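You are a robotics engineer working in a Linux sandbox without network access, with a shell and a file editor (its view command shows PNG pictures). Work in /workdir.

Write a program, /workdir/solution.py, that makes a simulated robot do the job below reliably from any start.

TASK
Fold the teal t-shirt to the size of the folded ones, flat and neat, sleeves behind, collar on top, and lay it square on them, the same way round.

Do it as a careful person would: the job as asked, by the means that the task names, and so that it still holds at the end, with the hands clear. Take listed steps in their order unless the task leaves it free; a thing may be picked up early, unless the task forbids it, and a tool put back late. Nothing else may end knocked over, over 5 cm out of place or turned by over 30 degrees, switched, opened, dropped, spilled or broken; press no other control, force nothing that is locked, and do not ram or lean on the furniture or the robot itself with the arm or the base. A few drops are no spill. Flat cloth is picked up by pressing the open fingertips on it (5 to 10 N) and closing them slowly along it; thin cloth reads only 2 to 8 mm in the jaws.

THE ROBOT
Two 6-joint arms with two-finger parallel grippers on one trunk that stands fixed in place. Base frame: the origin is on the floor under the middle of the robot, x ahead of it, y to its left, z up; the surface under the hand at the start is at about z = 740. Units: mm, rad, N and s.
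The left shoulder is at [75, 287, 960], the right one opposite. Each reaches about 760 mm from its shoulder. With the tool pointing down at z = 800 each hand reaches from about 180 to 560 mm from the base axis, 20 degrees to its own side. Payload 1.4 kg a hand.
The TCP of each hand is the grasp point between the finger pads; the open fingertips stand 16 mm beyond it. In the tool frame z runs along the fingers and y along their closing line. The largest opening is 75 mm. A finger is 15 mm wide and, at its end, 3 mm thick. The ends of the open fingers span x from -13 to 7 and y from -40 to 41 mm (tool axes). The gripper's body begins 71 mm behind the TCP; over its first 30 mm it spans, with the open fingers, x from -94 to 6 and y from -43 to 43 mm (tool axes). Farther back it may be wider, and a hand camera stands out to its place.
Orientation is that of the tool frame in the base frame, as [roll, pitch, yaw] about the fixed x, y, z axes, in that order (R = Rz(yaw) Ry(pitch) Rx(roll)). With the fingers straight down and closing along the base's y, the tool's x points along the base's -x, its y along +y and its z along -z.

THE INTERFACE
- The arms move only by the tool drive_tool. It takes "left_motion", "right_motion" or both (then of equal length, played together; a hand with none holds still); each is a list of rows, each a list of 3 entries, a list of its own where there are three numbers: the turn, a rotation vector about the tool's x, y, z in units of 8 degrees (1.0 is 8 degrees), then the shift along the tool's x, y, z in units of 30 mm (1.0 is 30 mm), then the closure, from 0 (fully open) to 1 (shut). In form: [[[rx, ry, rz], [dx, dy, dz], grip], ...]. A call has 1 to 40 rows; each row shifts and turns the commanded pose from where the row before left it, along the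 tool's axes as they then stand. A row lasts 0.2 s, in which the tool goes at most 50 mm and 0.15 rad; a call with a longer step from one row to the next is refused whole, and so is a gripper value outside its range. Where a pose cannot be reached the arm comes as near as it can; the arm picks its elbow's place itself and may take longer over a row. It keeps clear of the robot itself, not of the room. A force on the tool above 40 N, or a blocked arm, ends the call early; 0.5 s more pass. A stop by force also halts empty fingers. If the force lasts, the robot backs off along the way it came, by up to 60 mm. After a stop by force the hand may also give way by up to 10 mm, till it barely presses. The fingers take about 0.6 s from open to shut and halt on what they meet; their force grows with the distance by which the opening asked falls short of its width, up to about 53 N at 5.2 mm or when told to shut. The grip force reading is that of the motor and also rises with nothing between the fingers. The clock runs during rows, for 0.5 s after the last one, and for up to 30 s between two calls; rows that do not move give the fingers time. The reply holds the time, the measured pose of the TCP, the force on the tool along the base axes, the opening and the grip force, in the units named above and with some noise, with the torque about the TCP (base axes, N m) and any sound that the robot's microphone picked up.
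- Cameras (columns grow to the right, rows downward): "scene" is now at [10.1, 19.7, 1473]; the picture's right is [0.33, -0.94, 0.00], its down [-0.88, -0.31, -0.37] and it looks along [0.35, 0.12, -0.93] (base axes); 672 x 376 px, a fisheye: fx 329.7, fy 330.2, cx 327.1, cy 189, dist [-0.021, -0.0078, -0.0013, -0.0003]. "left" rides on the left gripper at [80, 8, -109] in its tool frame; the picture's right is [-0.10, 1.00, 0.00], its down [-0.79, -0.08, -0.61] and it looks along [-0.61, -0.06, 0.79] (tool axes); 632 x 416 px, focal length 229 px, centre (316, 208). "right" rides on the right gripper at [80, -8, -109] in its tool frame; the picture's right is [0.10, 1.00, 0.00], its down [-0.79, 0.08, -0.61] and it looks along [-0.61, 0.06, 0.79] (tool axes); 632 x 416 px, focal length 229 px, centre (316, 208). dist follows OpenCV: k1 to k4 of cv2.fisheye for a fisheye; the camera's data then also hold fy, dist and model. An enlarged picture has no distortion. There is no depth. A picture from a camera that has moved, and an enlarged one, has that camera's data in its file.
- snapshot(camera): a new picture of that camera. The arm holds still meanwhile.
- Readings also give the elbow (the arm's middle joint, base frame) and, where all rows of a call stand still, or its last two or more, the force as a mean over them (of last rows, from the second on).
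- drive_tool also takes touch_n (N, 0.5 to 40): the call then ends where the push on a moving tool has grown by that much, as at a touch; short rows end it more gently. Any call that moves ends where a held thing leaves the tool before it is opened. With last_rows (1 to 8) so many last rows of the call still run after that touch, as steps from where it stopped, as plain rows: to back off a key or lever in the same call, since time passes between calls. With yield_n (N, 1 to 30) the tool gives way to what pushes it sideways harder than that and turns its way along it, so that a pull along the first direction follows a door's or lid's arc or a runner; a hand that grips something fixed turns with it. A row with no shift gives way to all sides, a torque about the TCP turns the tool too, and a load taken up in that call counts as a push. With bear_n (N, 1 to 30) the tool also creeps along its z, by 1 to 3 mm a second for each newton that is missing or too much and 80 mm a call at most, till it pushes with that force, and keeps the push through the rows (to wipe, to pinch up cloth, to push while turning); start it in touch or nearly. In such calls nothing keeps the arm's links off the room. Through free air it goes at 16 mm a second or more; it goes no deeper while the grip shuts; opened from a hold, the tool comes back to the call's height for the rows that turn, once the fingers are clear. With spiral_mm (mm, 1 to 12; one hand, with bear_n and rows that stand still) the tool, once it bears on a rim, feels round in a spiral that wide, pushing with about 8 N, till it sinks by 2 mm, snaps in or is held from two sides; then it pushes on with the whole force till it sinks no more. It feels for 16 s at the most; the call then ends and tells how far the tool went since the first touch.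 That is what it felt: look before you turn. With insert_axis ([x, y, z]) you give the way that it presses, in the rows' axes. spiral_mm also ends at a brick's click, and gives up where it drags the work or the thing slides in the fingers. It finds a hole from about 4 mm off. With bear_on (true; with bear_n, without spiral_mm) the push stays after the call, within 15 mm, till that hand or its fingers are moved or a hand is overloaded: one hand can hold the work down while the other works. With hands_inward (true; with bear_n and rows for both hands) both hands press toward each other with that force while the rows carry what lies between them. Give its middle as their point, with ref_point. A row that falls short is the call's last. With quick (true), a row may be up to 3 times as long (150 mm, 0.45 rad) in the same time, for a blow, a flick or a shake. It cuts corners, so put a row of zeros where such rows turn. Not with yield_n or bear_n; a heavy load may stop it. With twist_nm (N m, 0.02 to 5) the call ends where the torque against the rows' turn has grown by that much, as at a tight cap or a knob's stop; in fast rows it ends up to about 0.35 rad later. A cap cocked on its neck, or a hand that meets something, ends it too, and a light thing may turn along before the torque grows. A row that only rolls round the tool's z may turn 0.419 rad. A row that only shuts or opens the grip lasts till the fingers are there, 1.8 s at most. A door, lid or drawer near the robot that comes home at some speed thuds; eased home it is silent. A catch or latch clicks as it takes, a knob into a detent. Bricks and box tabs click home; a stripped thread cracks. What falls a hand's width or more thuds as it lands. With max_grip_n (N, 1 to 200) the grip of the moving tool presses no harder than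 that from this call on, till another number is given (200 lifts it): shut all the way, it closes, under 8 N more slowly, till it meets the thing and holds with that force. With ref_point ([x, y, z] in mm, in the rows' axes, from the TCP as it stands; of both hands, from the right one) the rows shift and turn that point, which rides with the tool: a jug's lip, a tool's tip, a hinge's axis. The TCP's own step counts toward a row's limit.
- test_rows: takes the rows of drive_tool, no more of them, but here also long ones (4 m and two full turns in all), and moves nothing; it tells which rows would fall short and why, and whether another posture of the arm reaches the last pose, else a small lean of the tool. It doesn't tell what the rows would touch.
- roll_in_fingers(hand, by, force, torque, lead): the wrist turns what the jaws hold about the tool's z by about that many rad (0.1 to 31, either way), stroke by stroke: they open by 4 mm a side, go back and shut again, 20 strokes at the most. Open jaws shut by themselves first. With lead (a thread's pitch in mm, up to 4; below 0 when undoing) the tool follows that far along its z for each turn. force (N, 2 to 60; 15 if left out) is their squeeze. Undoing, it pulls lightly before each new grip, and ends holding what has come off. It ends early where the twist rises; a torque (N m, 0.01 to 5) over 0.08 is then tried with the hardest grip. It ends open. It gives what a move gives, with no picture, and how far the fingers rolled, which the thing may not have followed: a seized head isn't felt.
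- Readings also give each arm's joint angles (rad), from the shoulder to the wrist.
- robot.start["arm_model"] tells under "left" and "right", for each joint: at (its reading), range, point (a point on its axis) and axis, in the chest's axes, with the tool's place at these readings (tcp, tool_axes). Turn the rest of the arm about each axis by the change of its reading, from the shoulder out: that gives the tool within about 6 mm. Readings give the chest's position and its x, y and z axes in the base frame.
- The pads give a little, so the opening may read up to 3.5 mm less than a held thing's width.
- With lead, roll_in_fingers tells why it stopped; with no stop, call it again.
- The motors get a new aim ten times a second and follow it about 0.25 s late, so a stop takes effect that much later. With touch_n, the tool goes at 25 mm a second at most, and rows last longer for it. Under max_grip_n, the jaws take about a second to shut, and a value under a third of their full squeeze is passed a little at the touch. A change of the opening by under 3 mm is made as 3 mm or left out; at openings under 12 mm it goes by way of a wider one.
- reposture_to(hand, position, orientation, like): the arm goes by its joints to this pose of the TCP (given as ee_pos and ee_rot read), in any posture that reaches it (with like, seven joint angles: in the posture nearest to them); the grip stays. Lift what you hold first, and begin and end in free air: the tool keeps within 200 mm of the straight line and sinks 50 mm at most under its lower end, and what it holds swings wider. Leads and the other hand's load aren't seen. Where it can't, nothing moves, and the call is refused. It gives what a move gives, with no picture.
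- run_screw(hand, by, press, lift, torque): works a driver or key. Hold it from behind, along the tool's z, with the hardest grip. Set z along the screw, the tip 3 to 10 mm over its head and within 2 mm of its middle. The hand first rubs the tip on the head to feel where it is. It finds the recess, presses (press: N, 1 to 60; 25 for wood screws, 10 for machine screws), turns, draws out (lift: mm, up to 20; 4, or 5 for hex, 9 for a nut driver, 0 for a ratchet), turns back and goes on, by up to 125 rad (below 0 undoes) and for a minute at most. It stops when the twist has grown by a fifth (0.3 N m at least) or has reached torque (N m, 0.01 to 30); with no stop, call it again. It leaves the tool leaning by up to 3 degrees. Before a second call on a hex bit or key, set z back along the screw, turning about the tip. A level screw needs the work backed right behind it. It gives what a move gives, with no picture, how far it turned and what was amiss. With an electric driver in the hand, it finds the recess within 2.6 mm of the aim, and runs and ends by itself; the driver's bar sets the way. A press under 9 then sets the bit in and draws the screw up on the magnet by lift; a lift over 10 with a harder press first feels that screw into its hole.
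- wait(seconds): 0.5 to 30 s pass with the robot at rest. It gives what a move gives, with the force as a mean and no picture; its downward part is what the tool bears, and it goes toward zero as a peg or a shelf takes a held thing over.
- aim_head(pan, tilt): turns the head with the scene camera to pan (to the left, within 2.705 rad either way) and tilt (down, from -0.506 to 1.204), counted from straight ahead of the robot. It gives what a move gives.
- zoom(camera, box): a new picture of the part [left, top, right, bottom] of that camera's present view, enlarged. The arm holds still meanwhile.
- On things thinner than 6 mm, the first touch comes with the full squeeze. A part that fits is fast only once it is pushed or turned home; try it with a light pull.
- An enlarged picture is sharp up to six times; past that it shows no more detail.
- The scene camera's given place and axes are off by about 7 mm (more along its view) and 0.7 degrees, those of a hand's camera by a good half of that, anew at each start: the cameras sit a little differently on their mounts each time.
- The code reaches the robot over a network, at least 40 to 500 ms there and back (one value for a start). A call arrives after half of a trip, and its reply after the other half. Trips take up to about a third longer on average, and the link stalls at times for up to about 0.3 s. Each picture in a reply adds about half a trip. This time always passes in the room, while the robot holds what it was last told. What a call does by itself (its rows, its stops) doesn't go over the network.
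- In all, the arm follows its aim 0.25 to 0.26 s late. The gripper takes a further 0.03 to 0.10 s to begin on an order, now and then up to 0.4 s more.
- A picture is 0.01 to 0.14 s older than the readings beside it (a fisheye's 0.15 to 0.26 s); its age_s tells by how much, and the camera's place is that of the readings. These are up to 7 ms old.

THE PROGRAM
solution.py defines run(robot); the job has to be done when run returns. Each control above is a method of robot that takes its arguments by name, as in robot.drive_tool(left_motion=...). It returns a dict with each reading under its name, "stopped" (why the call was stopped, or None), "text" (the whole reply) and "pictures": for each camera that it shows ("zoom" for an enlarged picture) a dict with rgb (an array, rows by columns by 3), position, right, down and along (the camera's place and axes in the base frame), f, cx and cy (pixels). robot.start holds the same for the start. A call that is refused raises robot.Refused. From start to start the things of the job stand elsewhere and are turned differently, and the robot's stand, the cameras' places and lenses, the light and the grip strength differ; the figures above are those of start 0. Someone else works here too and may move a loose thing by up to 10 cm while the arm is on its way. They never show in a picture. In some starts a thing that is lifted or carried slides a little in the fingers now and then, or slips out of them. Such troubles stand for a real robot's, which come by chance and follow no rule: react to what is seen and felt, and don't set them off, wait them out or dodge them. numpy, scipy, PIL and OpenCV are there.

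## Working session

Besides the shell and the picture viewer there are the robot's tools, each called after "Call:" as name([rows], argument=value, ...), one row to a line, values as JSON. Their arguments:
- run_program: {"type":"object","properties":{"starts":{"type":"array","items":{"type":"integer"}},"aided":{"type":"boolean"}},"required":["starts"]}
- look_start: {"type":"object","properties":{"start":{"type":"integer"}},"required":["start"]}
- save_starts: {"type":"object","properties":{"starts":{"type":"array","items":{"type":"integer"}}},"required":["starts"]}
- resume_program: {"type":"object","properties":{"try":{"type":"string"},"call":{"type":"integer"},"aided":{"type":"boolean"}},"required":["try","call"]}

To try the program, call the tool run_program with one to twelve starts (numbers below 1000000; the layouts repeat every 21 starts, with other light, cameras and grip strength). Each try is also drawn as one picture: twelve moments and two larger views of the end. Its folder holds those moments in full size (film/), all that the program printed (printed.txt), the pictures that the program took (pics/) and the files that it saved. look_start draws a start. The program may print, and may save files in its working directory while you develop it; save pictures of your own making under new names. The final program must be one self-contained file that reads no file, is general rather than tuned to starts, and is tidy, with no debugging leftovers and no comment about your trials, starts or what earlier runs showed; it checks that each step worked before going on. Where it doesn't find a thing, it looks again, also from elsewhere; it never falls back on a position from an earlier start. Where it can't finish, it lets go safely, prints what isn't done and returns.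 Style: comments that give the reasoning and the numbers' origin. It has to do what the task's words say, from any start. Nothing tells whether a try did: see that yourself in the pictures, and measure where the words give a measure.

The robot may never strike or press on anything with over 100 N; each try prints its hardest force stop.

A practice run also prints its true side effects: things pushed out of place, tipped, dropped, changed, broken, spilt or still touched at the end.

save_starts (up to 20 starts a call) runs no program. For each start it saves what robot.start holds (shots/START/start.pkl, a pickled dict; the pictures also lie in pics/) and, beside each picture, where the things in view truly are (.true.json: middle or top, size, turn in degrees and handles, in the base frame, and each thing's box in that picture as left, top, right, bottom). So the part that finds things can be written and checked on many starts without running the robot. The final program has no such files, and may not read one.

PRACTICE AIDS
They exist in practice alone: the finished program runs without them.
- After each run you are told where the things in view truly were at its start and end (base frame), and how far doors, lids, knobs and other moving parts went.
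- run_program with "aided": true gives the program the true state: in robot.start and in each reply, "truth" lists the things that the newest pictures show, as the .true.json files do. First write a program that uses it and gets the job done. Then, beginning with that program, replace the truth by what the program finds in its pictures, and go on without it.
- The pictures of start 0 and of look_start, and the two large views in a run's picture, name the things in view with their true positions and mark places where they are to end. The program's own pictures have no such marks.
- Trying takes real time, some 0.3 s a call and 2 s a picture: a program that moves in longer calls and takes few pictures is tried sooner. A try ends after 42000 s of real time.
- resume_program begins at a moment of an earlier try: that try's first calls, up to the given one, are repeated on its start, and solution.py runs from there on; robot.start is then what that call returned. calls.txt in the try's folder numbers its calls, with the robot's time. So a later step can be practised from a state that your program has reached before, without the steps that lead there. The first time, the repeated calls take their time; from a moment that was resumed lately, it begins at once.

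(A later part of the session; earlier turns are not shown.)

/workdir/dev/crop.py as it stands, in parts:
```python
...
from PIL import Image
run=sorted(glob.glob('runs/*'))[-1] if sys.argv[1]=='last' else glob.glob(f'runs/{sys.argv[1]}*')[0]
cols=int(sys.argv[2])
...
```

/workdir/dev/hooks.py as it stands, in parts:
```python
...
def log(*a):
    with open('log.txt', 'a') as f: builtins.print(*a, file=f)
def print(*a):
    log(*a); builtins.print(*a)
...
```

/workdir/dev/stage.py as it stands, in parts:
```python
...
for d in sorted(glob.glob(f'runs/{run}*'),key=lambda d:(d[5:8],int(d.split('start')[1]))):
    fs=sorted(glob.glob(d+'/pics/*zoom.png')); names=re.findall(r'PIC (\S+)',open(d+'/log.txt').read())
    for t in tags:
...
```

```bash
    short of the collar's points, and the hands draw the sides in by 1 in 20.
    """
    uv = pile.local(outline.points[outline.clear])
    top = uv[:, 0].max()
    uv = uv[uv[:, 0] > top - .75 * length][::2]
    shoulders, radius = length / 2 - 13, 20

    def gaps(x):
        u, v = Frame(x[:2], x[2]).local(uv).T
        out = np.array([u - shoulders, abs(v) - x[3] + (shoulders - 14 - u) / 20]) + radius
        gap = np.hypot(*np.maximum(out, 0)) + np.minimum(out.max(0), 0) - radius
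        return np.append(gap, np.full(12, (x[3] - width / 2) / 2))

    x = [top - length / 2, uv[:, 1].min() + width / 2, 0, width / 2]
    least = [-np.inf] * 3 + [width / 2 - 4]  # an arm over the edge must not pass for the edge
    for scale in (12, 5):
        x = least_squares(gaps, x, loss='cauchy', f_scale=scale, bounds=(least, np.inf)).x
    return Frame(pile.at(*x[:2]), pile.angle + x[2])


# ---------------------------------------------------------------------------------- the job

HEAD_POSES = ((0., 1.1), (-.3, 1.1), (.3, 1.))  # pan and tilt; the first shows the whole table
FLARE = 14.  # the strip comes to lie this much wider at the shoulders once it has hung
# At the waist the jaws close along the strip. Their pitch keeps the two grippers apart; the left
# one needs more, since both cameras stand out to the left.
WAIST_PITCH = {'left': 34, 'right': -15}
LOOSE_ROLL = (1, 1, .1)  # a hanging shirt doesn't mind how far the hands point ahead
LEVEL = (1, 1, 10)       # both fingertips have to touch


class Job:
    def __init__(self, robot):
        self.arms = Arms(robot)
        self.scene = self.shirt = None          # the head camera's picture; the shirt's outline
        self.pile = self.pile_size = None
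        self.home = None                        # the frame at the pile's far edge, before it is moved
        self.hem_x = None                       # the nearest that the hem may lie to the robot
        self.half_width = self.strip_width = None
        self.on_pile = False
        self.wary = True                        # whether to begin anew if the shirt seems moved

    # ------------------------------------------------------------------------------ looking

    def look(self, z, thickness, xs=(190, 780), ys=(-360, 440)):
        """Finds the shirt's outline in an enlarged picture of that part of the table."""
        corners = project(self.scene, [(x, y, z) for x in xs for y in ys])
        last = np.array(self.scene['rgb'].shape[1::-1]) - 1
        box = [int(k) for k in (*np.maximum(corners.min(0), 0), *np.minimum(corners.max(0), last))]
        camera = self.arms.call('zoom', camera='scene', box=box)['pictures']['zoom']
        self.shirt = Outline(camera, z, thickness)
        return self.shirt

    def look_on_pile(self):
        x, y, _ = self.pile.origin
        return self.look(PACKET, 2, (x - 190, x + 190), (y - 190, y + 190))

    def see_pile(self):
        """Finds the pile; if it isn't seen, with the head turned elsewhere."""
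        for pose in (None, *HEAD_POSES[1:], HEAD_POSES[0]):
            if pose:
                self.arms.call('aim_head', pan=pose[0], tilt=pose[1])
            self.scene = self.arms.call('snapshot', camera='scene')['pictures']['scene']
            found = find_pile(self.scene)
            if found:
                self.pile, self.pile_size = found
                return
        raise Trouble("the pile of folded shirts isn't found")

    def survey(self):
        """Finds the pile and the shirt, and how near the shirt may lie."""
        self.arms.park()
        for pan, tilt in HEAD_POSES:
            self.arms.call('aim_head', pan=pan, tilt=tilt)
            self.see_pile()
            try:
                shirt = self.look(CLOTH - 1, 2)
                break
            except Again:
                continue
        else:
            raise Trouble("the teal shirt isn't found")
        frame = flat_frame(shirt, 1, 0)
        self.half_width = np.mean([np.ptp(shirt.across(frame, u)) for u in (50, 100, 150)]) / 2 - 1
        length = np.ptp(frame.local(shirt.points)[:, 0])
        below_sleeves = np.ptp(shirt.across(frame, .4 * length)) < 2.2 * self.half_width
        at_sleeves = np.ptp(shirt.across(frame, .75 * length)) > 2.5 * self.half_width
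        if len(shirt.sun) or not (below_sleeves and at_sleeves):
            raise Trouble("the shirt doesn't lie flat on its front with the hem toward the robot")
        # The dark plate's edge tells how far the map is off in x. From 41 mm beyond it the hem is
        # in view and within a hand's reach; lying farther off, the shoulders would be out of reach.
        near = abs(MAP_X - PLATE_X) < 16
        view = top_view(self.scene, PLATE_Z)[near][:, abs(MAP_Y) < 200].max(2)
        edge = MAP_X[near][np.argmax(np.diff(np.median(view, axis=1)))] + .5
        self.hem_x = PLATE_X + 41 + 1.1 * (edge - PLATE_X)

    def sight(self, h):
        """Ties a hand that hovers over the shirt to the map."""
        arms = self.arms
        camera = arms.call('snapshot', camera=h)['pictures'][h]
        bias = register(camera, arms.reading(h)[0], self.shirt, arms.bias[h])
        if bias:
            arms.bias[h] = bias
        elif self.wary:
            raise Again("the shirt isn't where it was seen")

    # ------------------------------------------------------------------------------ handling

    def slide(self, h, point, z, yaw, shift, turn, force):
        """Presses the open fingertips on a thing and slides it; it follows about 10 mm late."""
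        arms = self.arms
        shift = shift * (1 + 10 / max(np.linalg.norm(shift), 10))
        arms.travel({h: (np.array([*point[:2], z + 40]), (yaw, 0, 0), 75)})
        arms.must(arms.plan({h: [(np.array([*point[:2], z + 12]), (yaw, 0, 0), 75)]}, LEVEL), step=20)
        arms.stay({h: [75] * 6}, bear_n=force)
        start = arms.planned(h)[0]
        way = [(start + shift * t, (yaw + turn * t, 0, 0), 75)
               for t in fractions(1 + max(np.linalg.norm(shift) / 9, abs(turn) / 2))]
        arms.drive(arms.plan({h: way}, LEVEL), bear_n=force)
        tip, axes = arms.planned(h)
        arms.drive({h: [(tip + 45 * UP, axes, 75)]}, step=20)
        arms.park([h])

    def pinch(self, spots, z, opening, force, good, least):
        """Pinches up the cloth. spots: hand -> (point, angles, direction farther onto the cloth).

        A pinch that reads under good is tried again, 5 mm farther in and a little harder; at the
        last try least will do. Gives where the fingers came down.
        """
        arms = self.arms
        todo, landed = list(spots), {}
        for h in todo:
            arms.forget_tilt(h)
        for attempt, enough in enumerate((good, (good + least) / 2, least)):
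            tips = {h: np.array([*spots[h][0][:2], z]) + 5 * attempt * spots[h][2] for h in todo}
            over = {h: tips[h] + 55 * UP for h in todo}
            arms.travel({h: (over[h], arms.feasible(h, over[h], spots[h][1], (5, 1, 3)), opening)
                         for h in todo})
            low = {}
            for h in todo:
                self.sight(h)
                # The last 14 mm are crept along the fingers, which may lean.
                axes = attitude(*arms.feasible(h, tips[h] + 14 * UP, spots[h][1], (5, 1, 30)))
                low[h] = [(tips[h] + 14 * UP - 8 * axes[:, 2] * [1, 1, 0], axes, opening)]
            arms.must(low, step=20)
            arms.settle(low, mask=(1, 1, 0))
            arms.stay({h: [opening] * 6 for h in todo}, bear_n=force + attempt)
            landed.update({h: arms.actual(h)[0] for h in todo})
            # At 3.3 mm a row the cloth buckles up between the fingertips and doesn't slip.
            steps = {h: [*np.arange(opening - 3.3, 0, -3.3), 0, 0, 0] for h in todo}
            for _ in range(4):
                if arms.stay(steps, bear_n=force + attempt):
                    break
                # A stop takes the push off the cloth: build it up again before the jaws go on.
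                steps = {h: [arms.width(h) * (arms.width(h) > 9)] * 5
                         + [*np.arange(arms.width(h) - 4, 9, -4), 0, 0] for h in todo}
            for h in todo:
                arms.touched(h, z)
            todo = [h for h in todo if not enough <= arms.width(h) < 14]
            if not todo:
                return landed
            arms.must({h: [(arms.planned(h)[0] + UP * rise, arms.planned(h)[1], w)
                           for rise, w in ((8, 0), (16, opening), (30, opening))] for h in todo})
        raise Again('the fingers get no hold of the cloth')

    def check_hold(self):
        if not all(map(self.arms.holds, HANDS)):
            raise Again('the cloth has slipped out of the fingers')

    def let_go(self, trail=np.zeros(3)):
        """Lowers what is held, drawing it out along trail so that it lies flat, and clears off."""
        arms = self.arms
        floor = PILE_TOP + 35 if self.on_pile else CLOTH + 15
        ways = {}
        for h in filter(arms.holds, HANDS):
            tip, axes = arms.actual(h)
            drop = max(tip[2] - floor, 0)
            ways[h] = [(tip + (trail - UP) * drop * t, angles(axes), 0) for t in fractions(6)]
        if ways:
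            arms.drive(arms.plan(ways), step=20)
        arms.stay({h: [30, 30] for h in HANDS})
        for h in HANDS:  # one by one, so that a hand that can't move doesn't hold up the other
            tip, axes = arms.planned(h)
            way = [(tip + t * np.array([0, 25 * SIDE[h], 50]), angles(axes), 30) for t in fractions(3)]
            arms.drive(arms.plan({h: way}))
        arms.park()

    # ------------------------------------------------------------------------------ the long folds

    def place_shirt(self):
        """Draws the flat shirt to where both hands reach its right edge."""
        for _ in range(3):
            shirt = self.look(CLOTH - 1, 2)
            frame = flat_frame(shirt, 1, self.half_width)
            x, y, _ = frame.origin
            # The table's near edge may show between the hem and the plate: the colour changes there.
            rows = MAP_X < shirt.points[:, 0].min() - 8
            colour = np.median(shirt.view[rows][:, abs(MAP_Y - y) < 150].astype(float), axis=1) + 1
            other = np.flatnonzero(abs(colour / colour[-1] - 1).max(1) > .15)
            self.hem_x = max(self.hem_x, MAP_X[other.max(initial=0)] + 12)
            if x < self.hem_x + 25 and y > -25:
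                return
            shift = np.array([min(self.hem_x - x, 0), max(15 - y, 0), 0])
            # Cloth can only be pulled, so the fingers press near the edge that leads.
            lead = frame.local(frame.origin + shift) / np.linalg.norm(shift)
            point = frame.at(238 + 180 * lead[0], (self.half_width - 31) * lead[1])
            self.slide('left', point, CLOTH, 0, shift, 0, force=7)
        self.look(CLOTH - 1, 2)

    def hold_right_edge(self, frame, near, far, z):
        """Pinches the right edge near the hem with the left hand and farther up with the right.

        The jaws close across the edge; near and far are (u, distance from the middle line) of
        their middles. Gives the same for where they came down.
        """
        def pinch(h, u, v):
            spot = (frame.at(u, -v), (frame.angle, 0, 0), frame.v)
            landed = self.pinch({h: spot}, z, opening=40, force=8, good=2., least=1.5)
            return frame.local(landed[h]) * [1, -1]

        arms = self.arms
        held = {'left': pinch('left', *near)}
        # The left hand leans over toward its own side, out of the right arm's way.
        tip, axes = arms.planned('left')
        lean = (frame.angle + 5, 5, -38) - angles(axes)
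        arms.must(arms.plan({'left': [(tip + 14 * UP * t, angles(axes) + lean * t, 0)
                                      for t in fractions(4)]}))
        held['right'] = pinch('right', *far)
        return held

    def swing(self, frame, arc, sweep):
        """Drags the held edge to arc(hand, 0), carries it to arc(hand, 1) and lets it go."""
        arms = self.arms
        wish = {'left': np.array([frame.angle + 5, 5, -38]), 'right': np.array([frame.angle, 0, 10])}
        n = int(max(np.linalg.norm(arc('right', 0) - arms.planned('right')[0]) / 14, 6))
        drag = {}
        for h in HANDS:
            tip, axes = arms.planned(h)
            drag[h] = [(tip + (arc(h, 0) - tip) * [t, t, min(1, 3 * t)],
                        angles(axes) + (wish[h] - angles(axes)) * min(1, n * t / 6), 0)
                       for t in fractions(n)]
        drag = arms.plan(drag)
        over = arms.plan({h: [(arc(h, t), wish[h], 0) for t in fractions(20)] for h in HANDS})
        arms.must(drag)
        arms.settle(drag, tolerance=6, tries=1)
        self.check_hold()
        arms.must(over)
        if not all(map(arms.holds, HANDS)):
            arms.must({h: over[h][::-1] for h in HANDS})  # the other hand takes the fold back
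            self.check_hold()
        arms.settle(over, tries=1)
        # The opened fingers sink and sweep on to the left, which draws the pinched edge flat.
        away = {}
        for h in HANDS:
            tip, axes = arms.planned(h)
            moves = [(sweep * frame.v - 12 * UP) * t for t in (0, *np.linspace(.1, 1, 7))]
            moves += [sweep * frame.v + 45 * UP * t for t in (.5, 1)]
            away[h] = [(tip + move, angles(axes), 30) for move in moves]
        away = arms.plan(away)
        for part in (slice(1), slice(1, 8), slice(8, None)):
            arms.drive({h: away[h][part] for h in HANDS})
        arms.park()

    def fold_side(self):
        """Folds the right side in, by its hem and its sleeve."""
        self.place_shirt()
        frame = flat_frame(self.shirt, -1, self.half_width)
        uv = frame.local(self.shirt.points)
        sleeve = uv[uv[:, 1] < uv[:, 1].min() + 3].mean(0)
        # With the jaws' middle 8 mm in, the outer finger comes down on the table and scoops up
        # both plies. The sleeve ends in a point, so there it is more.
        held = self.hold_right_edge(frame, (38, self.half_width - 8),
                                    (sleeve[0] - 8, -sleeve[1] - 15), CLOTH)
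        # The crease rolls outward by 13 mm when it is pinched and let go in the next step.
        crease = self.pile_size[1] / 2 - 13
        # Shutting draws the cloth in to the inner finger, 18 mm. The bend takes up a little too.
        start = {h: held[h][1] - 18 for h in HANDS}
        radius = {'left': max(start['left'] - crease - 4, 8), 'right': start['right'] - crease - 14}
        # A first pull of 20 mm or more to the right takes the slack out.
        goal = Frame((frame.origin[0], min(frame.origin[1] - 20, 50)), frame.angle)

        def arc(h, t):
            t = .1 + .9 * t
            return goal.at(held[h][0], radius[h] * (1 - np.cos(np.pi * t)) - start[h],
                           CLOTH + 18 + 17 * t + (.85 * radius[h] + 8) * np.sin(np.pi * t))

        self.swing(goal, arc, sweep=70)

    def roll_over(self):
        """Carries the crease over to the left, so that both sides come to lie under the front."""
        shirt = self.look(CLOTH + 1, 6)
        frame = flat_frame(shirt, 1, self.half_width)
        length = frame.local(shirt.points)[:, 0].max()
        us = (45, length - 72)  # clear of the hem's and the shoulder's corner
        creases = [-shirt.across(frame, u)[0] for u in us]
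        wanted = self.pile_size[1] / 2 - 23
        if max(abs(crease - wanted) for crease in creases) > 35:
            raise Trouble("the first side isn't folded in straight")
        held = self.hold_right_edge(frame, *((u, c - 8) for u, c in zip(us, creases)), CLOTH + 2)
        goal = Frame((self.hem_x, -20), 0)  # where the strip is to lie: between the two hands

        def arc(h, t):
            # The shirt is first dragged 154 mm to the right, which is as far as the roll brings it
            # back. The hands then go round the new crease, from 70 mm up to 50 mm up. Where the
            # first crease lies far out they stop sooner, so that the strip keeps its width.
            crease = held[h][1] + 8
            radius = crease + 65
            ends = np.arcsin(70 / radius), np.pi - np.arcsin(50 / radius)
            angle = np.interp(t, (0, 1), ends)
            stop = crease - 25 - 1.5 * np.clip(creases[1] - wanted, -5, 15)
            v = np.interp(-np.cos(angle), -np.cos(ends), (-154 - crease, stop))
            return goal.at(held[h][0], v, CLOTH + radius * np.sin(angle))

        self.swing(goal, arc, sweep=50)

    def see_strip(self):
        """The strip's frame, after a check that the front is up and nothing stands out."""
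        shirt = self.look(CLOTH + 3, 10)
        frame = strip_frame(shirt)
        widths = [np.ptp(shirt.across(frame, -u)) for u in (60, 120, 180, 240)]
        self.strip_width = np.mean(widths[:2])
        if not len(shirt.sun) or max(abs(w - self.pile_size[1]) for w in widths) > 45:
            raise Trouble("the shirt isn't rolled over into a strip of the pile's width")
        return frame

    # ------------------------------------------------------------------------------ onto the pile

    def slide_pile(self, goal):
        """Slides the bare pile by its top to the frame that goal(pile) gives."""
        for _ in range(3):
            pile = self.pile
            to = goal(pile)
            shift = to.origin - pile.origin
            if abs(shift[0]) < 12 and abs(shift[1]) < 15:
                return
            # It turns only while it slides, by about a degree in 5 mm, and a little short.
            most = np.linalg.norm(shift) / 5
            turn = np.clip(to.angle - pile.angle, -most, most)
            shift = goal(Frame(pile.origin, pile.angle + turn)).origin - pile.origin
            point = pile.origin + [max(0, 300 - pile.origin[0]), 0, 0]  # clear of the plate
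            self.slide('right', point, PILE_TOP, pile.angle, shift, 1.15 * turn, force=9)
            self.see_pile()

    def fetch_pile(self):
        """Brings the pile within the left hand's reach, beside the strip."""
        self.see_pile()
        self.see_strip()
        length, width = self.pile_size
        # The plate may hide the near end, so the pile's place is noted by the far one.
        self.home = self.home or Frame(self.pile.at(length / 2, 0), self.pile.angle)
        beside_strip = self.shirt.points[:, 1].min() - width / 2 - 18

        def goal(pile):
            # The left hand has to pass the plate at the near end, and to reach 715 mm from its
            # base at most at the far one. Right of y = -330 its wrist meets the robot's body.
            x, y, _ = pile.origin
            to = Frame((max(x, self.hem_x + 150), y), pile.angle)
            hand = to.at(140, 65) - BASE['left']
            reached = max(y - hand[1] - np.sqrt(max(715 ** 2 - hand[0] ** 2, 0)), -330, y)
            return Frame((to.origin[0], min(reached, beside_strip)), np.clip(pile.angle, -4, 6))

        self.slide_pile(goal)

    def lay(self):
        """Lifts the strip by its waist and lays it on the pile, folded in two."""
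        arms = self.arms
        self.see_pile()
        pile, strip = self.pile, self.see_strip()
        # The bend takes 4 mm of the upper half, and the collar's points may stand 5 mm proud.
        upper = self.pile_size[0] + 9
        edges = self.shirt.across(strip, -upper)
        # 30 and 36 mm in, the fingers take the turned-in sides along: four plies, over 5 mm.
        # Wide jaws gather enough cloth for the fold to hang from.
        inset = {'left': edges[1] - 30, 'right': edges[0] + 36}
        spots = {h: (strip.at(-upper, inset[h]), (strip.angle - 90, WAIST_PITCH[h], 0),
                     -SIDE[h] * strip.v) for h in HANDS}
        landed = self.pinch(spots, CLOTH + 3, opening=68, force=10, good=5., least=2.7)
        left, right = (arms.planned(h)[0] for h in HANDS)
        middle, shut = (left + right) / 2, np.linalg.norm(left - right) / 2
        taut = np.linalg.norm(landed['left'] - landed['right']) / 2 + 4
        aside = strip.local((landed['left'] + landed['right']) / 2)[1] - edges.mean()

        def both(steps):
            """Paths from (middle, direction, half the gap, further outward pitch, roll)."""
            return arms.plan({h: [(Frame(point, angle).at(0, SIDE[h] * gap, point[2]),
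                                   (angle - 90, WAIST_PITCH[h] + SIDE[h] * splay, roll), 0)
                                  for point, angle, gap, splay, roll in steps] for h in HANDS},
                             LOOSE_ROLL)

        # Pitching 20 degrees further out, the fingers hold up the cloth beside them, so that the
        # sides hang straight. The jaws have gathered half their opening from each half.
        hang = upper - 34 + 15
        high = np.array([*middle[:2], PILE_TOP + hang + 30])
        lift = both([(middle + (high - middle) * t, strip.angle, np.interp(t, (0, .3), (shut, taut)),
                      np.interp(t, (.15, .6), (0, 20)), 30 * t) for t in fractions(17)])
        arms.track({h: lift[h][:3] for h in HANDS})  # from 50 mm up it can still be put back
        self.check_hold()
        arms.track({h: lift[h][3:] for h in HANDS})
        self.check_hold()

        def laying(t):
            # The ends are set down at the far edge and bend away from the robot. The hands then
            # sink as they come back, and end high enough not to drag the pile along. All is 18 mm
            # too far out, since cloth can be pulled into line but not pushed.
            knots = (0, .14, .27, .52, .78, 1)
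            u = np.interp(t, knots, (12, 6, -14, -74, -144, -203)) + self.pile_size[0] / 2 + 18
            z = np.interp(t, knots, (hang + 30, hang - 38, hang - 59, hang - 101, 76, 45))
            return pile.at(u, aside, PILE_TOP + z)

        n = 4 + int(np.linalg.norm(laying(0) - high) / 14)
        arms.track(both([(high + (laying(0) - high) * t, strip.angle + (pile.angle - strip.angle) * t,
                          taut, 20, 30) for t in fractions(n)]), parts=1 + (n > 10))
        self.on_pile = True
        down = both([(laying(t), pile.angle, taut, 20, np.interp(t, (.3, .9), (30, 10)))
                     for t in fractions(23)])
        arms.track(down, parts=2)
        arms.settle(down, tolerance=5, tries=1)
        self.align()
        self.release()

    def align(self):
        """Drags the folded shirt into line with the pile. It follows only while it is pulled."""
        arms, pile = self.arms, self.pile
        heights = {h: arms.actual(h)[0][2] for h in HANDS}
        for share in (.6, 1, 1):  # some of the pull is kept for putting the rest right
            packet = packet_frame(self.look_on_pile(), pile, self.pile_size[0] + 5,
                                  self.strip_width + FLARE)
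            (u, v), skew = pile.local(packet.origin), packet.angle - pile.angle
            aside = abs(v) + 2 * abs(skew)  # at its ends, 115 mm out, a degree is 2 mm
            if u < 8 and aside < 10:
                return
            pull = np.clip(max(share * (u - 2), aside / 2), 0, max(u + 8, 0))
            if pull == 0 and aside < 16:
                return
            goal, turn = Frame(pile.at(u - pull, 0), pile.angle), rotmat(-np.radians(skew) * UP)
            ends, moves = {}, {}
            for h in HANDS:
                (tip, axes), (aim, aim_axes) = arms.actual(h), arms.planned(h)
                end = goal.at(*packet.local(tip), heights[h])
                ends[h], moves[h] = [(end, turn @ axes, 0)], [(end + aim - tip, turn @ aim_axes, 0)]
            if not arms.drive(moves, step=6):
                return
            arms.settle(ends, tolerance=4, tries=1)

    def release(self):
        """Sets the fold down and draws the opened fingers out of it, sideways and up."""
        arms, pile = self.arms, self.pile
        arms.drive({h: [(arms.planned(h)[0] - 10 * UP, arms.planned(h)[1], w) for w in (0, 10, 20, 28)]
                    for h in HANDS})
        away = {}
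        for h in HANDS:
            tip, axes = arms.planned(h)
            moves = [(SIDE[h] * 40 * pile.v + 30 * UP) * t for t in fractions(4)]
            away[h] = [(tip + move, angles(axes), 28) for move in (*moves, moves[-1] + 50 * UP)]
        arms.drive(arms.plan(away, LOOSE_ROLL))
        arms.park()

    # ------------------------------------------------------------------------------ the pile's return

    def push_pile(self, from_left, shift, turn):
        """Pushes the pile on its left side or its far end, down at the table, under the shirt.

        The two spread fingertips keep it from turning.
        """
        arms, pile, h = self.arms, self.pile, 'right'
        distance = np.linalg.norm(shift)
        way = shift / distance
        length, width = self.pile_size

        def pose(s):
            # The fingers lean, so that the gripper stays off the shirt. The lowest of the pile
            # stands out by up to 9 mm.
            frame = Frame(pile.origin + way * s, pile.angle + turn * np.clip(s / distance, 0, 1))
            if from_left:
                back, wish, opening = (width / 2 + 9) / (way @ frame.v), (frame.angle + 90, -10, 0), 75
            else:
                back, wish, opening = (length / 2 + 7) / (way @ frame.u), (frame.angle, -20, 0), 60
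            return frame.origin + way * back + TABLE * UP, wish, opening

        arms.forget_tilt(h)
        start, wish, opening = pose(-45)  # beyond what the hand's reading may be off
        arms.travel({h: (start + 90 * UP, wish, opening)})
        low = arms.plan({h: [(start + 18 * UP, wish, opening)]}, (10, 1, 3))
        arms.must(low, step=20)
        arms.settle(low, tolerance=5, tries=1, mask=(1, 1, 0))
        arms.stay({h: [opening] * 7}, bear_n=3)
        arms.touched(h, TABLE)
        # The hand trails its aim by about 15 mm here.
        stroke = [pose(-45 + (distance + 60) * t) for t in fractions(7 + distance // 9)]
        arms.drive(arms.plan({h: stroke}, (10, 1, 3)), bear_n=3)
        back = arms.planned(h)[0] - 35 * way
        arms.must(arms.plan({h: [(back + z * UP, *pose(distance)[1:]) for z in (12, 90)]}), step=25)
        arms.park([h])

    def return_pile(self):
        """Puts the pile back; tells whether it is within 40 mm of its place (50 are allowed)."""
        if self.home is None:
            return True
        home = Frame(self.home.at(-self.pile_size[0] / 2, 0), self.home.angle)
        if not self.on_pile:
            self.see_pile()
            self.slide_pile(lambda pile: home)
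        for _ in range(4 * self.on_pile):
            pile = self.pile
            u, v = pile.local(home.origin)
            if np.hypot(u, v) < 25 or min(u, v) > -15:
                break
            # A push may go 12 degrees off square and turn the pile by a degree in 15 mm.
            from_left, far = v < u, -min(u, v)
            u, v = np.clip([u, v], [-far, -.22 * far][::-1 if from_left else 1], .22 * far)
            shift = pile.at(u, v) - pile.origin
            turn = np.clip(home.angle - pile.angle, -far / 15, far / 15)
            # The shirt hides the pile now, so the shirt tells how far the pile has gone.
            before = box_frame(self.look_on_pile().points)
            self.push_pile(from_left, shift, turn)
            self.pile = Frame(pile.origin + shift, pile.angle + turn)
            after = box_frame(self.look_on_pile().points)
            self.pile = Frame(after.at(*before.local(pile.origin)),
                              pile.angle + after.angle - before.angle)
        return np.linalg.norm(self.pile.origin - home.origin) < 40

    # ------------------------------------------------------------------------------ the whole

    def faults(self):
        """What the head camera shows to be amiss with the shirt on the pile."""
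        shirt = self.look_on_pile()
        uv = self.pile.local(shirt.points)
        edges = np.array([-uv.min(0), uv.max(0)]) - self.pile_size / 2
        oversize = edges.sum(0)
        print(f'Folded to {np.ptp(uv, axis=0).round()} mm on a pile of {self.pile_size.round()} mm;'
              f' near, right, far and left edge stand out by {edges.ravel().round()} mm.')
        found = {"the shirt's front isn't on top": not len(shirt.sun),
                 "the shirt isn't within 25 mm of the pile's size": abs(oversize).max() > 25,
                 "the shirt isn't within 25 mm of the pile's edges": abs(edges).max() > 25}
        return [fault for fault, there in found.items() if there]

    def attempt(self, step, trail):
        """Does a step, up to three times. Each step looks afresh at how things lie."""
        for tries_left in (2, 1, 0):
            self.wary = tries_left > 0
            try:
                return step()
            except Again as why:
                if self.on_pile or not tries_left:
                    raise
                print(f'Beginning a step anew: {why}.')
                self.let_go(np.array(trail))


def run(robot):
    job = Job(robot)
    to_right, to_robot = (0, -1, 0), (-.5, 0, 0)
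    steps = [('find the shirt and the pile', job.survey, to_right),
             ('fold in the first side', job.fold_side, to_right),
             ('fold under the second side', job.roll_over, to_right),
             ('bring the pile within reach', job.fetch_pile, to_right),
             ('fold the shirt in half onto the pile', job.lay, to_robot)]
    undone = []
    for k, (_, step, trail) in enumerate(steps):
        try:
            job.attempt(step, trail)
        except Trouble as why:
            undone.append(f"{', '.join(name for name, _, _ in steps[k:])} ({why})")
            break
    try:
        if undone:
            job.let_go()
        else:
            undone += job.faults()
        if not job.attempt(job.return_pile, to_right):
            undone.append("the pile isn't back in its place")
    except Trouble as why:
        undone.append(f'tidying up ({why})')
    print('Not done: ' + '; '.join(undone) + '.' if undone else 'Done.')
E
cat > dev/hooks.py <<'E'


# ---- development hooks
import builtins, inspect, os, time
np.set_printoptions(precision=1, suppress=True, linewidth=170)
START = int(os.getcwd().rsplit('start', 1)[1]) if 'start' in os.getcwd() and os.getcwd()[-1].isdigit() else 0
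def log(*a):
    with open('log.txt', 'a') as f: builtins.print(*a, file=f)
def print(*a):
    log(*a); builtins.print(*a)
def caller(skip=('call', 'drive', 'must', 'stay', 'look', 'look_on_pile', 'hook', 'track', 'travel', 'caller', 'show')):
    f = inspect.currentframe()
    while f.f_code.co_name in skip or f.f_code.co_name[0] == '<': f = f.f_back
    return f.f_code.co_name
def show(a, tag, hs=HANDS):
    f = lambda v: ','.join(f'{x:.0f}' for x in v)
    o = f"[{a.n} t={a.state['clock']:.0f}] {tag}"
    for h in hs:
        T, R = a.actual(h); P, S = a.planned(h)
        o += f" | {h[0]} {f(T)} a{f(angles(R))} e{f(T-P)} F{f(a.state[h+'_contact_force'])} w{a.width(h)}"
    log(o)
def wrap(owner, name, after):
    old = owner[name] if isinstance(owner, dict) else getattr(owner, name)
    def hook(*a, **k):
        r = old(*a, **k); after(r, *a, **k); return r
    owner.__setitem__(name, hook) if isinstance(owner, dict) else setattr(owner, name, hook)
def on_call(r, a, name, **k):
    a.n = getattr(a, 'n', 0) + 1
    if name == 'zoom': log('PIC', caller(('call', 'look', 'look_on_pile', 'hook', 'caller', 'on_call')))
    if name == 'drive_tool':
        std = ('clock', 'left_', 'right_', 'chest', 'head pan', 'left joints allow', 'right joints allow', 'hardest', 'stops so')
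        for l in r['text'].split('\n'):
            if not l.startswith(std): log('    !', l[:220])
def on_drive(r, a, paths, *_, **k):
    show(a, caller(('drive', 'must', 'stay', 'hook', 'track', 'caller', 'on_drive')) + ('*' if 'bear_n' in k else ''), list(paths))
def on_touch(r, a, h, z): show(a, 'PINCH', [h])
def on_reg(r, *a): log('   reg', *((r[0], np.degrees(rotvec(r[1]))) if r else ['FAILED']))
def on_pile(r, j): log('  pile', j.pile.origin, round(j.pile.angle, 1), j.pile_size)
def on_flat(r, o, side, hw): log('  frame', side, r.origin, round(r.angle, 1), round(hw, 1), 'v', *[o.across(r, u).round() for u in (45, 200, 380)])
def on_strip(r, j): log('  strip', r.origin, round(r.angle, 1), 'v', *[j.shirt.across(r, -u).round() for u in (400, 320, 240, 120, 60)], 'sun', r.local(j.shirt.sun))
def on_packet(r, o, pile, *a): log('  HELD', pile.local(r.origin), round(r.angle - pile.angle, 1))
def on_push(r, j, *a): log('  pushed', *a, 'from', j.pile.origin)
def on_return(r, j): log('  returned', r, j.pile.origin, round(j.pile.angle), 'home', j.home and j.home.at(-j.pile_size[0] / 2, 0))
wrap(Arms, 'call', on_call); wrap(Arms, 'drive', on_drive); wrap(Arms, 'touched', on_touch)
wrap(globals(), 'register', on_reg); wrap(globals(), 'flat_frame', on_flat); wrap(globals(), 'packet_frame', on_packet)
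wrap(Job, 'see_pile', on_pile); wrap(Job, 'see_strip', on_strip); wrap(Job, 'push_pile', on_push); wrap(Job, 'return_pile', on_return)
E
cat dev/final.py dev/hooks.py > solution.py; python3 -m pyflakes dev/final.py 2>/dev/null; awk 'length>104' dev/final.py | wc -l; wc -l dev/final.py
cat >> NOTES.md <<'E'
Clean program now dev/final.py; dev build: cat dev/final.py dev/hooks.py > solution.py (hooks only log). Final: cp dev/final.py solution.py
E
cat dev/geo.py | head -30
```

```text
0
1085 dev/final.py
import sys,json; sys.path.insert(0,'dev')
from lib import *
from PIL import Image
def load(f):
    c=json.load(open(f.replace('.png','.json')))
    for k in ('position','right','down','along'): c[k]=np.array(c[k])
    c['rgb']=np.array(Image.open(f).convert('RGB')); return c
if __name__=='__main__':
    c=load('runs/003_start0/pics/008_zoom.png')
    T=topview(c,742)
    m=((T[...,1].astype(int)-T[...,0])>15).astype(np.uint8)
    cs,_=cv2.findContours(m,cv2.RETR_EXTERNAL,cv2.CHAIN_APPROX_NONE); k=max(cs,key=cv2.contourArea)
    p=cv2.approxPolyDP(k,2.0,True)[:,0]
    xy=np.stack([800-p[:,1],450-p[:,0]],1).astype(float); print(xy.tolist())
    a=np.arctan2(11+12,624-190); U=np.array([np.cos(a),np.sin(a)]); V=np.array([-U[1],U[0]])
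    print(np.stack([(xy-[190,-12])@U,(xy-[190,-12])@V],1).round().tolist())
```

Call:
run_program(starts=[681,691])

```text
start 681: the program ran to its end; ended at 234 s after 105 calls; force stops 0; side effects: none; picture: runs/038_start681/film.png
truly, at the start (base frame, mm): teal t-shirt middle [521.0, 51.0, 742.0], its own corners (two of the hem, then the upper outer ends) [[299.0, -128.0, 742.0], [281.0, 205.0, 742.0], [623.0, 309.0, 743.0], [649.0, -195.0, 743.0]], the middle of its top edge [724.0, 61.0, 742.0], 100% lying open; folded white t-shirt middle [481.0, -329.0, 771.0], turned -103.0 degrees; folded yellow t-shirt middle [491.0, -330.0, 750.0], turned -106.0 degrees
truly, at the end (base frame, mm): teal t-shirt middle [456.0, -323.0, 796.0], its own corners (two of the hem, then the upper outer ends) [[561.0, -306.0, 789.0], [544.0, -385.0, 785.0], [501.0, -281.0, 792.0], [519.0, -372.0, 800.0]], the middle of its top edge [564.0, -348.0, 783.0], 27% lying open; folded white t-shirt middle [481.0, -330.0, 771.0], turned -100.0 degrees; folded yellow t-shirt middle [491.0, -334.0, 750.0], turned -102.0 degrees
Folded to [239. 192.] mm on a pile of [229. 187.] mm; near, right, far and left edge stand out by [12.  1. -2.  4.] mm.
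Done.

start 691: the program ran to its end; ended at 242 s after 118 calls; force stops 0; side effects: none; picture: runs/038_start691/film.png
truly, at the start (base frame, mm): teal t-shirt middle [416.0, -50.0, 742.0], its own corners (two of the hem, then the upper outer ends) [[199.0, -235.0, 742.0], [172.0, 97.0, 742.0], [510.0, 210.0, 743.0], [551.0, -293.0, 743.0]], the middle of its top edge [618.0, -34.0, 742.0], 100% lying open; folded white t-shirt middle [324.0, -491.0, 771.0], turned -79.0 degrees; folded yellow t-shirt middle [335.0, -479.0, 750.0], turned -82.0 degrees
truly, at the end (base frame, mm): teal t-shirt middle [325.0, -502.0, 795.0], its own corners (two of the hem, then the upper outer ends) [[429.0, -445.0, 790.0], [426.0, -518.0, 786.0], [362.0, -462.0, 791.0], [396.0, -496.0, 795.0]], the middle of its top edge [430.0, -489.0, 787.0], 27% lying open; folded white t-shirt middle [341.0, -497.0, 771.0], turned -77.0 degrees; folded yellow t-shirt middle [351.0, -485.0, 750.0], turned -79.0 degrees
Folded to [235. 212.] mm on a pile of [228. 188.] mm; near, right, far and left edge stand out by [ 9.  7. -2. 17.] mm.
Done.
```

```bash
cd /workdir && cat > dev/score.py <<'E'
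# score.py: paste-free scoring needs the tool text; here: logs of a run
import sys,glob,re
for d in sorted(glob.glob(f'runs/{sys.argv[1]}*'),key=lambda d:int(d.split('start')[1])):
    t=open(d+'/log.txt').read(); print('==',d[5:],'layout',int(d.split('start')[1])%21)
    print(' jaws',re.findall(r'PINCH \| (\w) .* w([\d.]+)',t).__repr__().replace("', '",'').replace("'",'').replace('(','').replace(')',''))
    for l in t.split('\n'):
        if re.search(r'HELD|    !|anew|Not done|FAILED|returned',l): print(l[:200])
    for k in ('frame 1','strip'):
        m=re.findall('  '+k+'.*',t)
        if m: print(m[-1])
E
python3 dev/score.py 038; grep -A14 -m1 'PIC align' runs/038_start681/log.txt | cut -c1-200; python3 dev/stage.py 038 6 0.85 'align:*,faults,return_pile' 795 '(180,180)'
```

```text
== 038_start681 layout 9
 jaws [l3.3, r2.2, l3.3, r2.9, l6.4, r7.5, r74.8]
    ! stopped in row 10 (right hand): the held thing left the tool; the commanded pose is now the measured one
  HELD [ 4.1 -6.6] 3.7
  HELD [ 4.1 14.6] -6.8
  HELD [ -8.9 -13.8] 9.6
  returned True [ 474.9 -327.     0. ] -6 home [ 481.2 -325.6    0. ]
  frame 1 [244.9 -15.6   0. ] 7.6 166.0 v [-62. 166.] [-69. 167.] [-71. 206.]
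  strip [705.  -23.6   0. ] 1.0 v [-85.  87.] [-87.  86.] [-87.  85.] [-84.  85.] [-81.  86.] sun [[-133.2   -2.8]]
== 038_start691 layout 19
 jaws [l3.5, r3.0, l3.2, r5.0, l7.0, r7.5, r75.0, r60.0]
  HELD [ -0.6 -17. ] 4.0
  HELD [-1.6  0.1] -11.8
  HELD [-12.9   5. ] -0.5
  returned True [ 338. -502.    0.] 15 home [ 323.8 -493.9    0. ]
  frame 1 [220.3 -45.1   0. ] 10.9 165.4 v [-64. 166.] [-71. 166.] [-81. 137.]
  strip [607.  -29.4   0. ] 2.0 v [-88.  86.] [-86.  86.] [-88.  91.] [-91.  90.] [-92.  89.] sun [[-138.1   -2.2]]
PIC align
  HELD [ 4.1 -6.6] 3.7
[85 t=192] align | l 413,-166,828 a-95,54,10 e-1,2,-21 F2,-4,-2 w5.7 | r 398,-261,823 a-96,-34,11 e-4,-6,-3 F2,-2,-0 w7.0
[86 t=194] settle | l 410,-163,827 a-97,53,10 e0,2,-19 F-2,-1,-0 w5.7 | r 399,-260,827 a-97,-34,11 e-2,-5,-1 F2,-1,-1 w7.0
PIC align
  HELD [ 4.1 14.6] -6.8
[88 t=196] align | l 386,-184,822 a-92,53,10 e-4,4,-21 F3,-3,-0 w5.7 | r 394,-285,828 a-91,-34,10 e-0,-5,2 F-2,2,0 w7.0
[89 t=197] settle | l 389,-185,823 a-90,53,10 e-6,5,-23 F-1,-1,-1 w5.7 | r 391,-285,826 a-90,-34,11 e-1,-6,2 F-1,1,0 w7.0
PIC align
  HELD [ -8.9 -13.8] 9.6
[91 t=200] align | l 407,-162,834 a-97,54,10 e1,1,-14 F-3,2,0 w5.7 | r 381,-255,822 a-97,-34,11 e-6,-4,-1 F2,-1,-1 w7.0
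[92 t=201] settle | l 400,-158,826 a-100,53,10 e0,2,-13 F-4,2,1 w5.7 | r 386,-257,825 a-99,-34,11 e-6,-3,-1 F1,-1,-1 w7.0
[93 t=203] release | l 396,-155,812 a-100,53,9 e-4,5,-16 F-3,1,1 w27.9 | r 387,-257,817 a-100,-34,11 e-5,-3,1 F-1,0,-0 w27.5
[94 t=205] release | l 404,-121,891 a-100,53,9 e2,-2,-18 F-0,-0,-1 w27.9 | r 390,-296,896 a-101,-33,11 e0,-2,0 F-0,-1,0 w27.5
[95 t=210] travel | l 283,440,893 a-0,-2,2 e-7,0,13 F2,1,0 w27.9 | r 266,-619,903 a-31,1,-3 e-4,1,23 F-1,1,-1 w27.5
(610, 1830, 3)
```

View /workdir/pics/sheet.png

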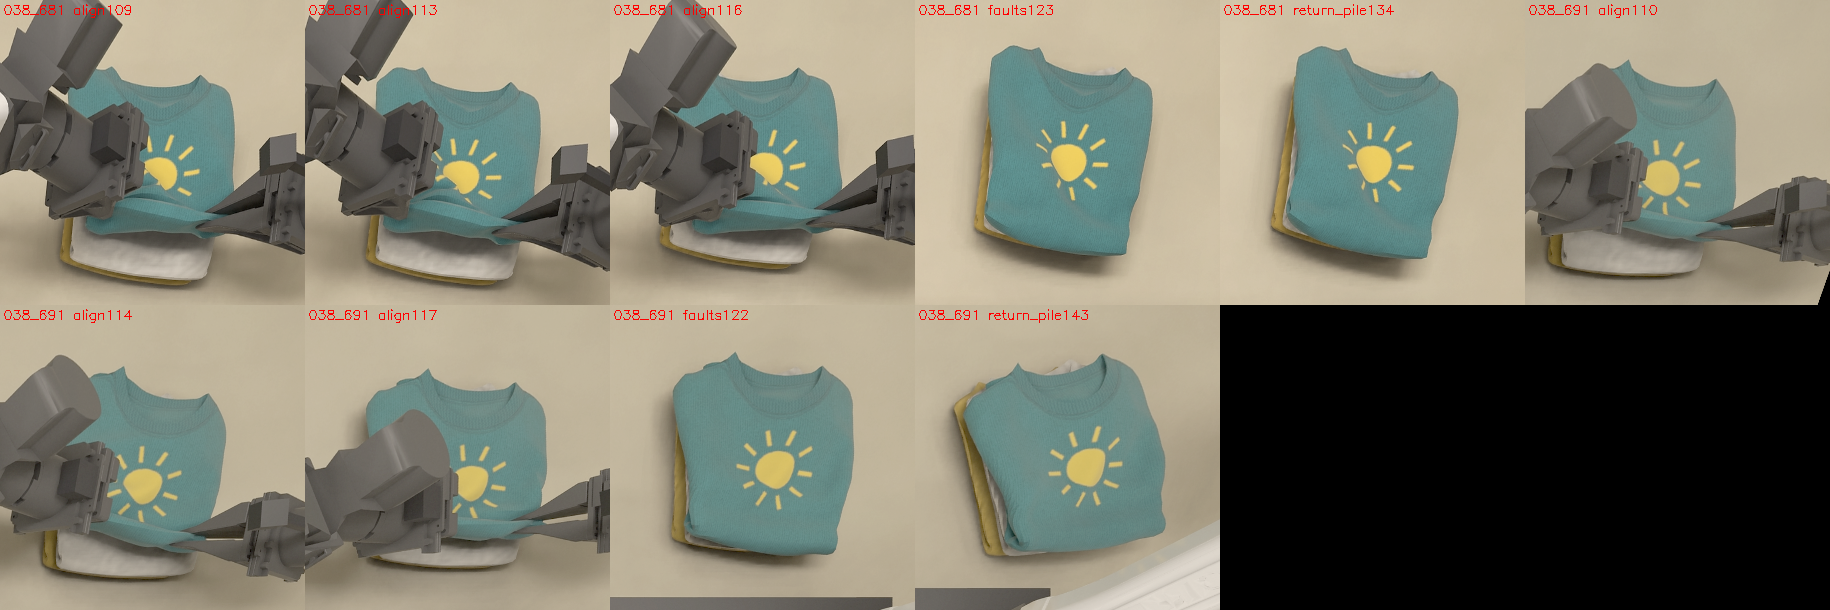

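```bash
cd /workdir && python3 dev/stage.py 038 4 1.3 'align:0,faults' 795 '(170,160)'; grep -B1 -A14 -m1 'PIC see_strip' runs/038_start681/log.txt >/dev/null; sed -n '/  strip/h;${x;p}' runs/038_start681/log.txt; grep -E '\] (lay|PINCH|pinch\*)' runs/038_start681/log.txt | tail -11 | cut -c1-170; grep -E '\] (lay|PINCH|pinch\*)' runs/038_start691/log.txt | tail -10 | cut -c1-170; grep '  pile' runs/038*/log.txt | cut -c1-100
```

```text
(441, 1660, 3)
  strip [705.  -23.6   0. ] 1.0 v [-85.  87.] [-87.  86.] [-87.  85.] [-84.  85.] [-81.  86.] sun [[-133.2   -2.8]]
[75 t=164] pinch* | l 467,17,748 a-90,35,1 e0,0,0 F-5,4,9 w68.2 | r 472,-69,748 a-89,-18,0 e0,0,0 F-3,-4,11 w68.0
[76 t=171] pinch* | l 473,4,748 a-90,37,1 e0,0,0 F1,2,14 w6.4 | r 474,-61,747 a-89,-19,1 e0,0,0 F-0,-2,13 w7.5
[76 t=171] PINCH | l 473,4,747 a-90,37,1 e0,0,0 F1,2,14 w6.4
[76 t=171] PINCH | r 474,-61,747 a-89,-19,1 e0,0,0 F-0,-2,13 w7.5
[77 t=172] lay | l 462,20,782 a-89,33,3 e-11,7,-15 F3,-1,-1 w6.2 | r 470,-76,783 a-89,-13,4 e-4,-6,-14 F3,2,-2 w7.3
[78 t=176] lay | l 482,7,1027 a-89,52,27 e0,-6,-15 F-0,-0,-1 w6.2 | r 476,-61,1028 a-88,-32,29 e-1,10,-14 F0,-1,-1 w7.0
[79 t=179] lay | l 551,-85,1029 a-92,52,29 e1,-5,-14 F-4,3,-2 w5.9 | r 548,-180,1035 a-90,-30,29 e-1,6,-8 F-4,-0,-2 w7.0
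[80 t=182] lay | l 624,-188,1014 a-99,46,72 e-2,-4,-28 F-4,4,1 w5.9 | r 616,-280,1033 a-92,-30,32 e-5,7,-3 F-1,0,-1 w7.0
[81 t=186] lay | l 556,-180,906 a-94,51,31 e4,0,-21 F2,-3,-0 w5.7 | r 545,-281,907 a-92,-31,23 e-4,2,-2 F4,-0,-1 w7.0
[82 t=189] lay | l 404,-171,822 a-94,51,8 e-4,5,-22 F3,-4,-1 w5.7 | r 405,-273,830 a-94,-32,9 e-5,-2,2 F2,-0,-1 w7.0
[101 t=222] PINCH | r 478,-83,740 a86,-10,-1 e0,0,0 F1,2,3 w74.8
[82 t=164] PINCH | l 375,9,747 a-90,37,1 e0,0,0 F-2,2,13 w7.0
[82 t=164] PINCH | r 377,-72,747 a-88,-20,0 e0,0,0 F1,-1,11 w7.5
[83 t=165] lay | l 368,26,783 a-88,32,4 e-6,8,-14 F2,-1,-2 w7.0 | r 369,-87,786 a-87,-13,2 e-9,-7,-11 F2,1,-0 w7.2
[84 t=168] lay | l 379,9,1026 a-88,50,28 e-0,-8,-15 F0,-0,-2 w6.8 | r 384,-71,1025 a-87,-31,28 e-1,9,-14 F1,0,-2 w7.0
[85 t=172] lay | l 436,-125,1021 a-91,51,29 e1,-7,-21 F-2,3,-1 w6.8 | r 435,-234,1037 a-89,-30,28 e-1,7,-4 F-2,2,-2 w7.0
[86 t=175] lay | l 492,-272,1011 a-95,50,49 e-2,-5,-36 F-4,4,-2 w6.8 | r 488,-381,1038 a-90,-29,28 e-4,6,5 F-2,3,-4 w7.0
[87 t=178] lay | l 419,-267,894 a-93,51,23 e-0,-0,-32 F3,-8,0 w6.8 | r 411,-382,913 a-91,-32,22 e-8,2,11 F0,3,-2 w7.0
[88 t=181] lay | l 278,-266,820 a-92,51,9 e-2,1,-27 F2,-6,-0 w6.5 | r 274,-380,836 a-92,-32,8 e-9,-2,18 F2,1,-2 w7.0
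[105 t=215] PINCH | r 376,-185,740 a88,-11,-1 e0,0,0 F-0,1,1 w75.0
[114 t=235] PINCH | r 527,-499,740 a13,4,-5 e0,0,0 F-6,2,1 w60.0
runs/038_start681/log.txt:  pile [ 481.5 -326.5    0. ] -11.6 [228.9 188. ]
runs/038_start681/log.txt:  pile [ 481.5 -325.7    0. ] -12.3 [228.2 188.1]
runs/038_start681/log.txt:  pile [ 479.8 -229.6    0. ] -3.3 [229.8 187.2]
runs/038_start681/log.txt:  pile [ 479.3 -229.6    0. ] -3.3 [228.8 187.4]
runs/038_start691/log.txt:  pile [ 322.1 -494.4    0. ] 10.4 [231.6 190.1]
runs/038_start691/log.txt:  pile [ 322.6 -494.1    0. ] 10.3 [230.3 189.9]
runs/038_start691/log.txt:  pile [ 337. -330.    0.] -1.5 [228. 188.]
runs/038_start691/log.txt:  pile [ 349. -329.    0.] -1.5 [228. 188.]
runs/038_start691/log.txt:  pile [ 349. -329.    0.] -1.5 [228. 188.]
```

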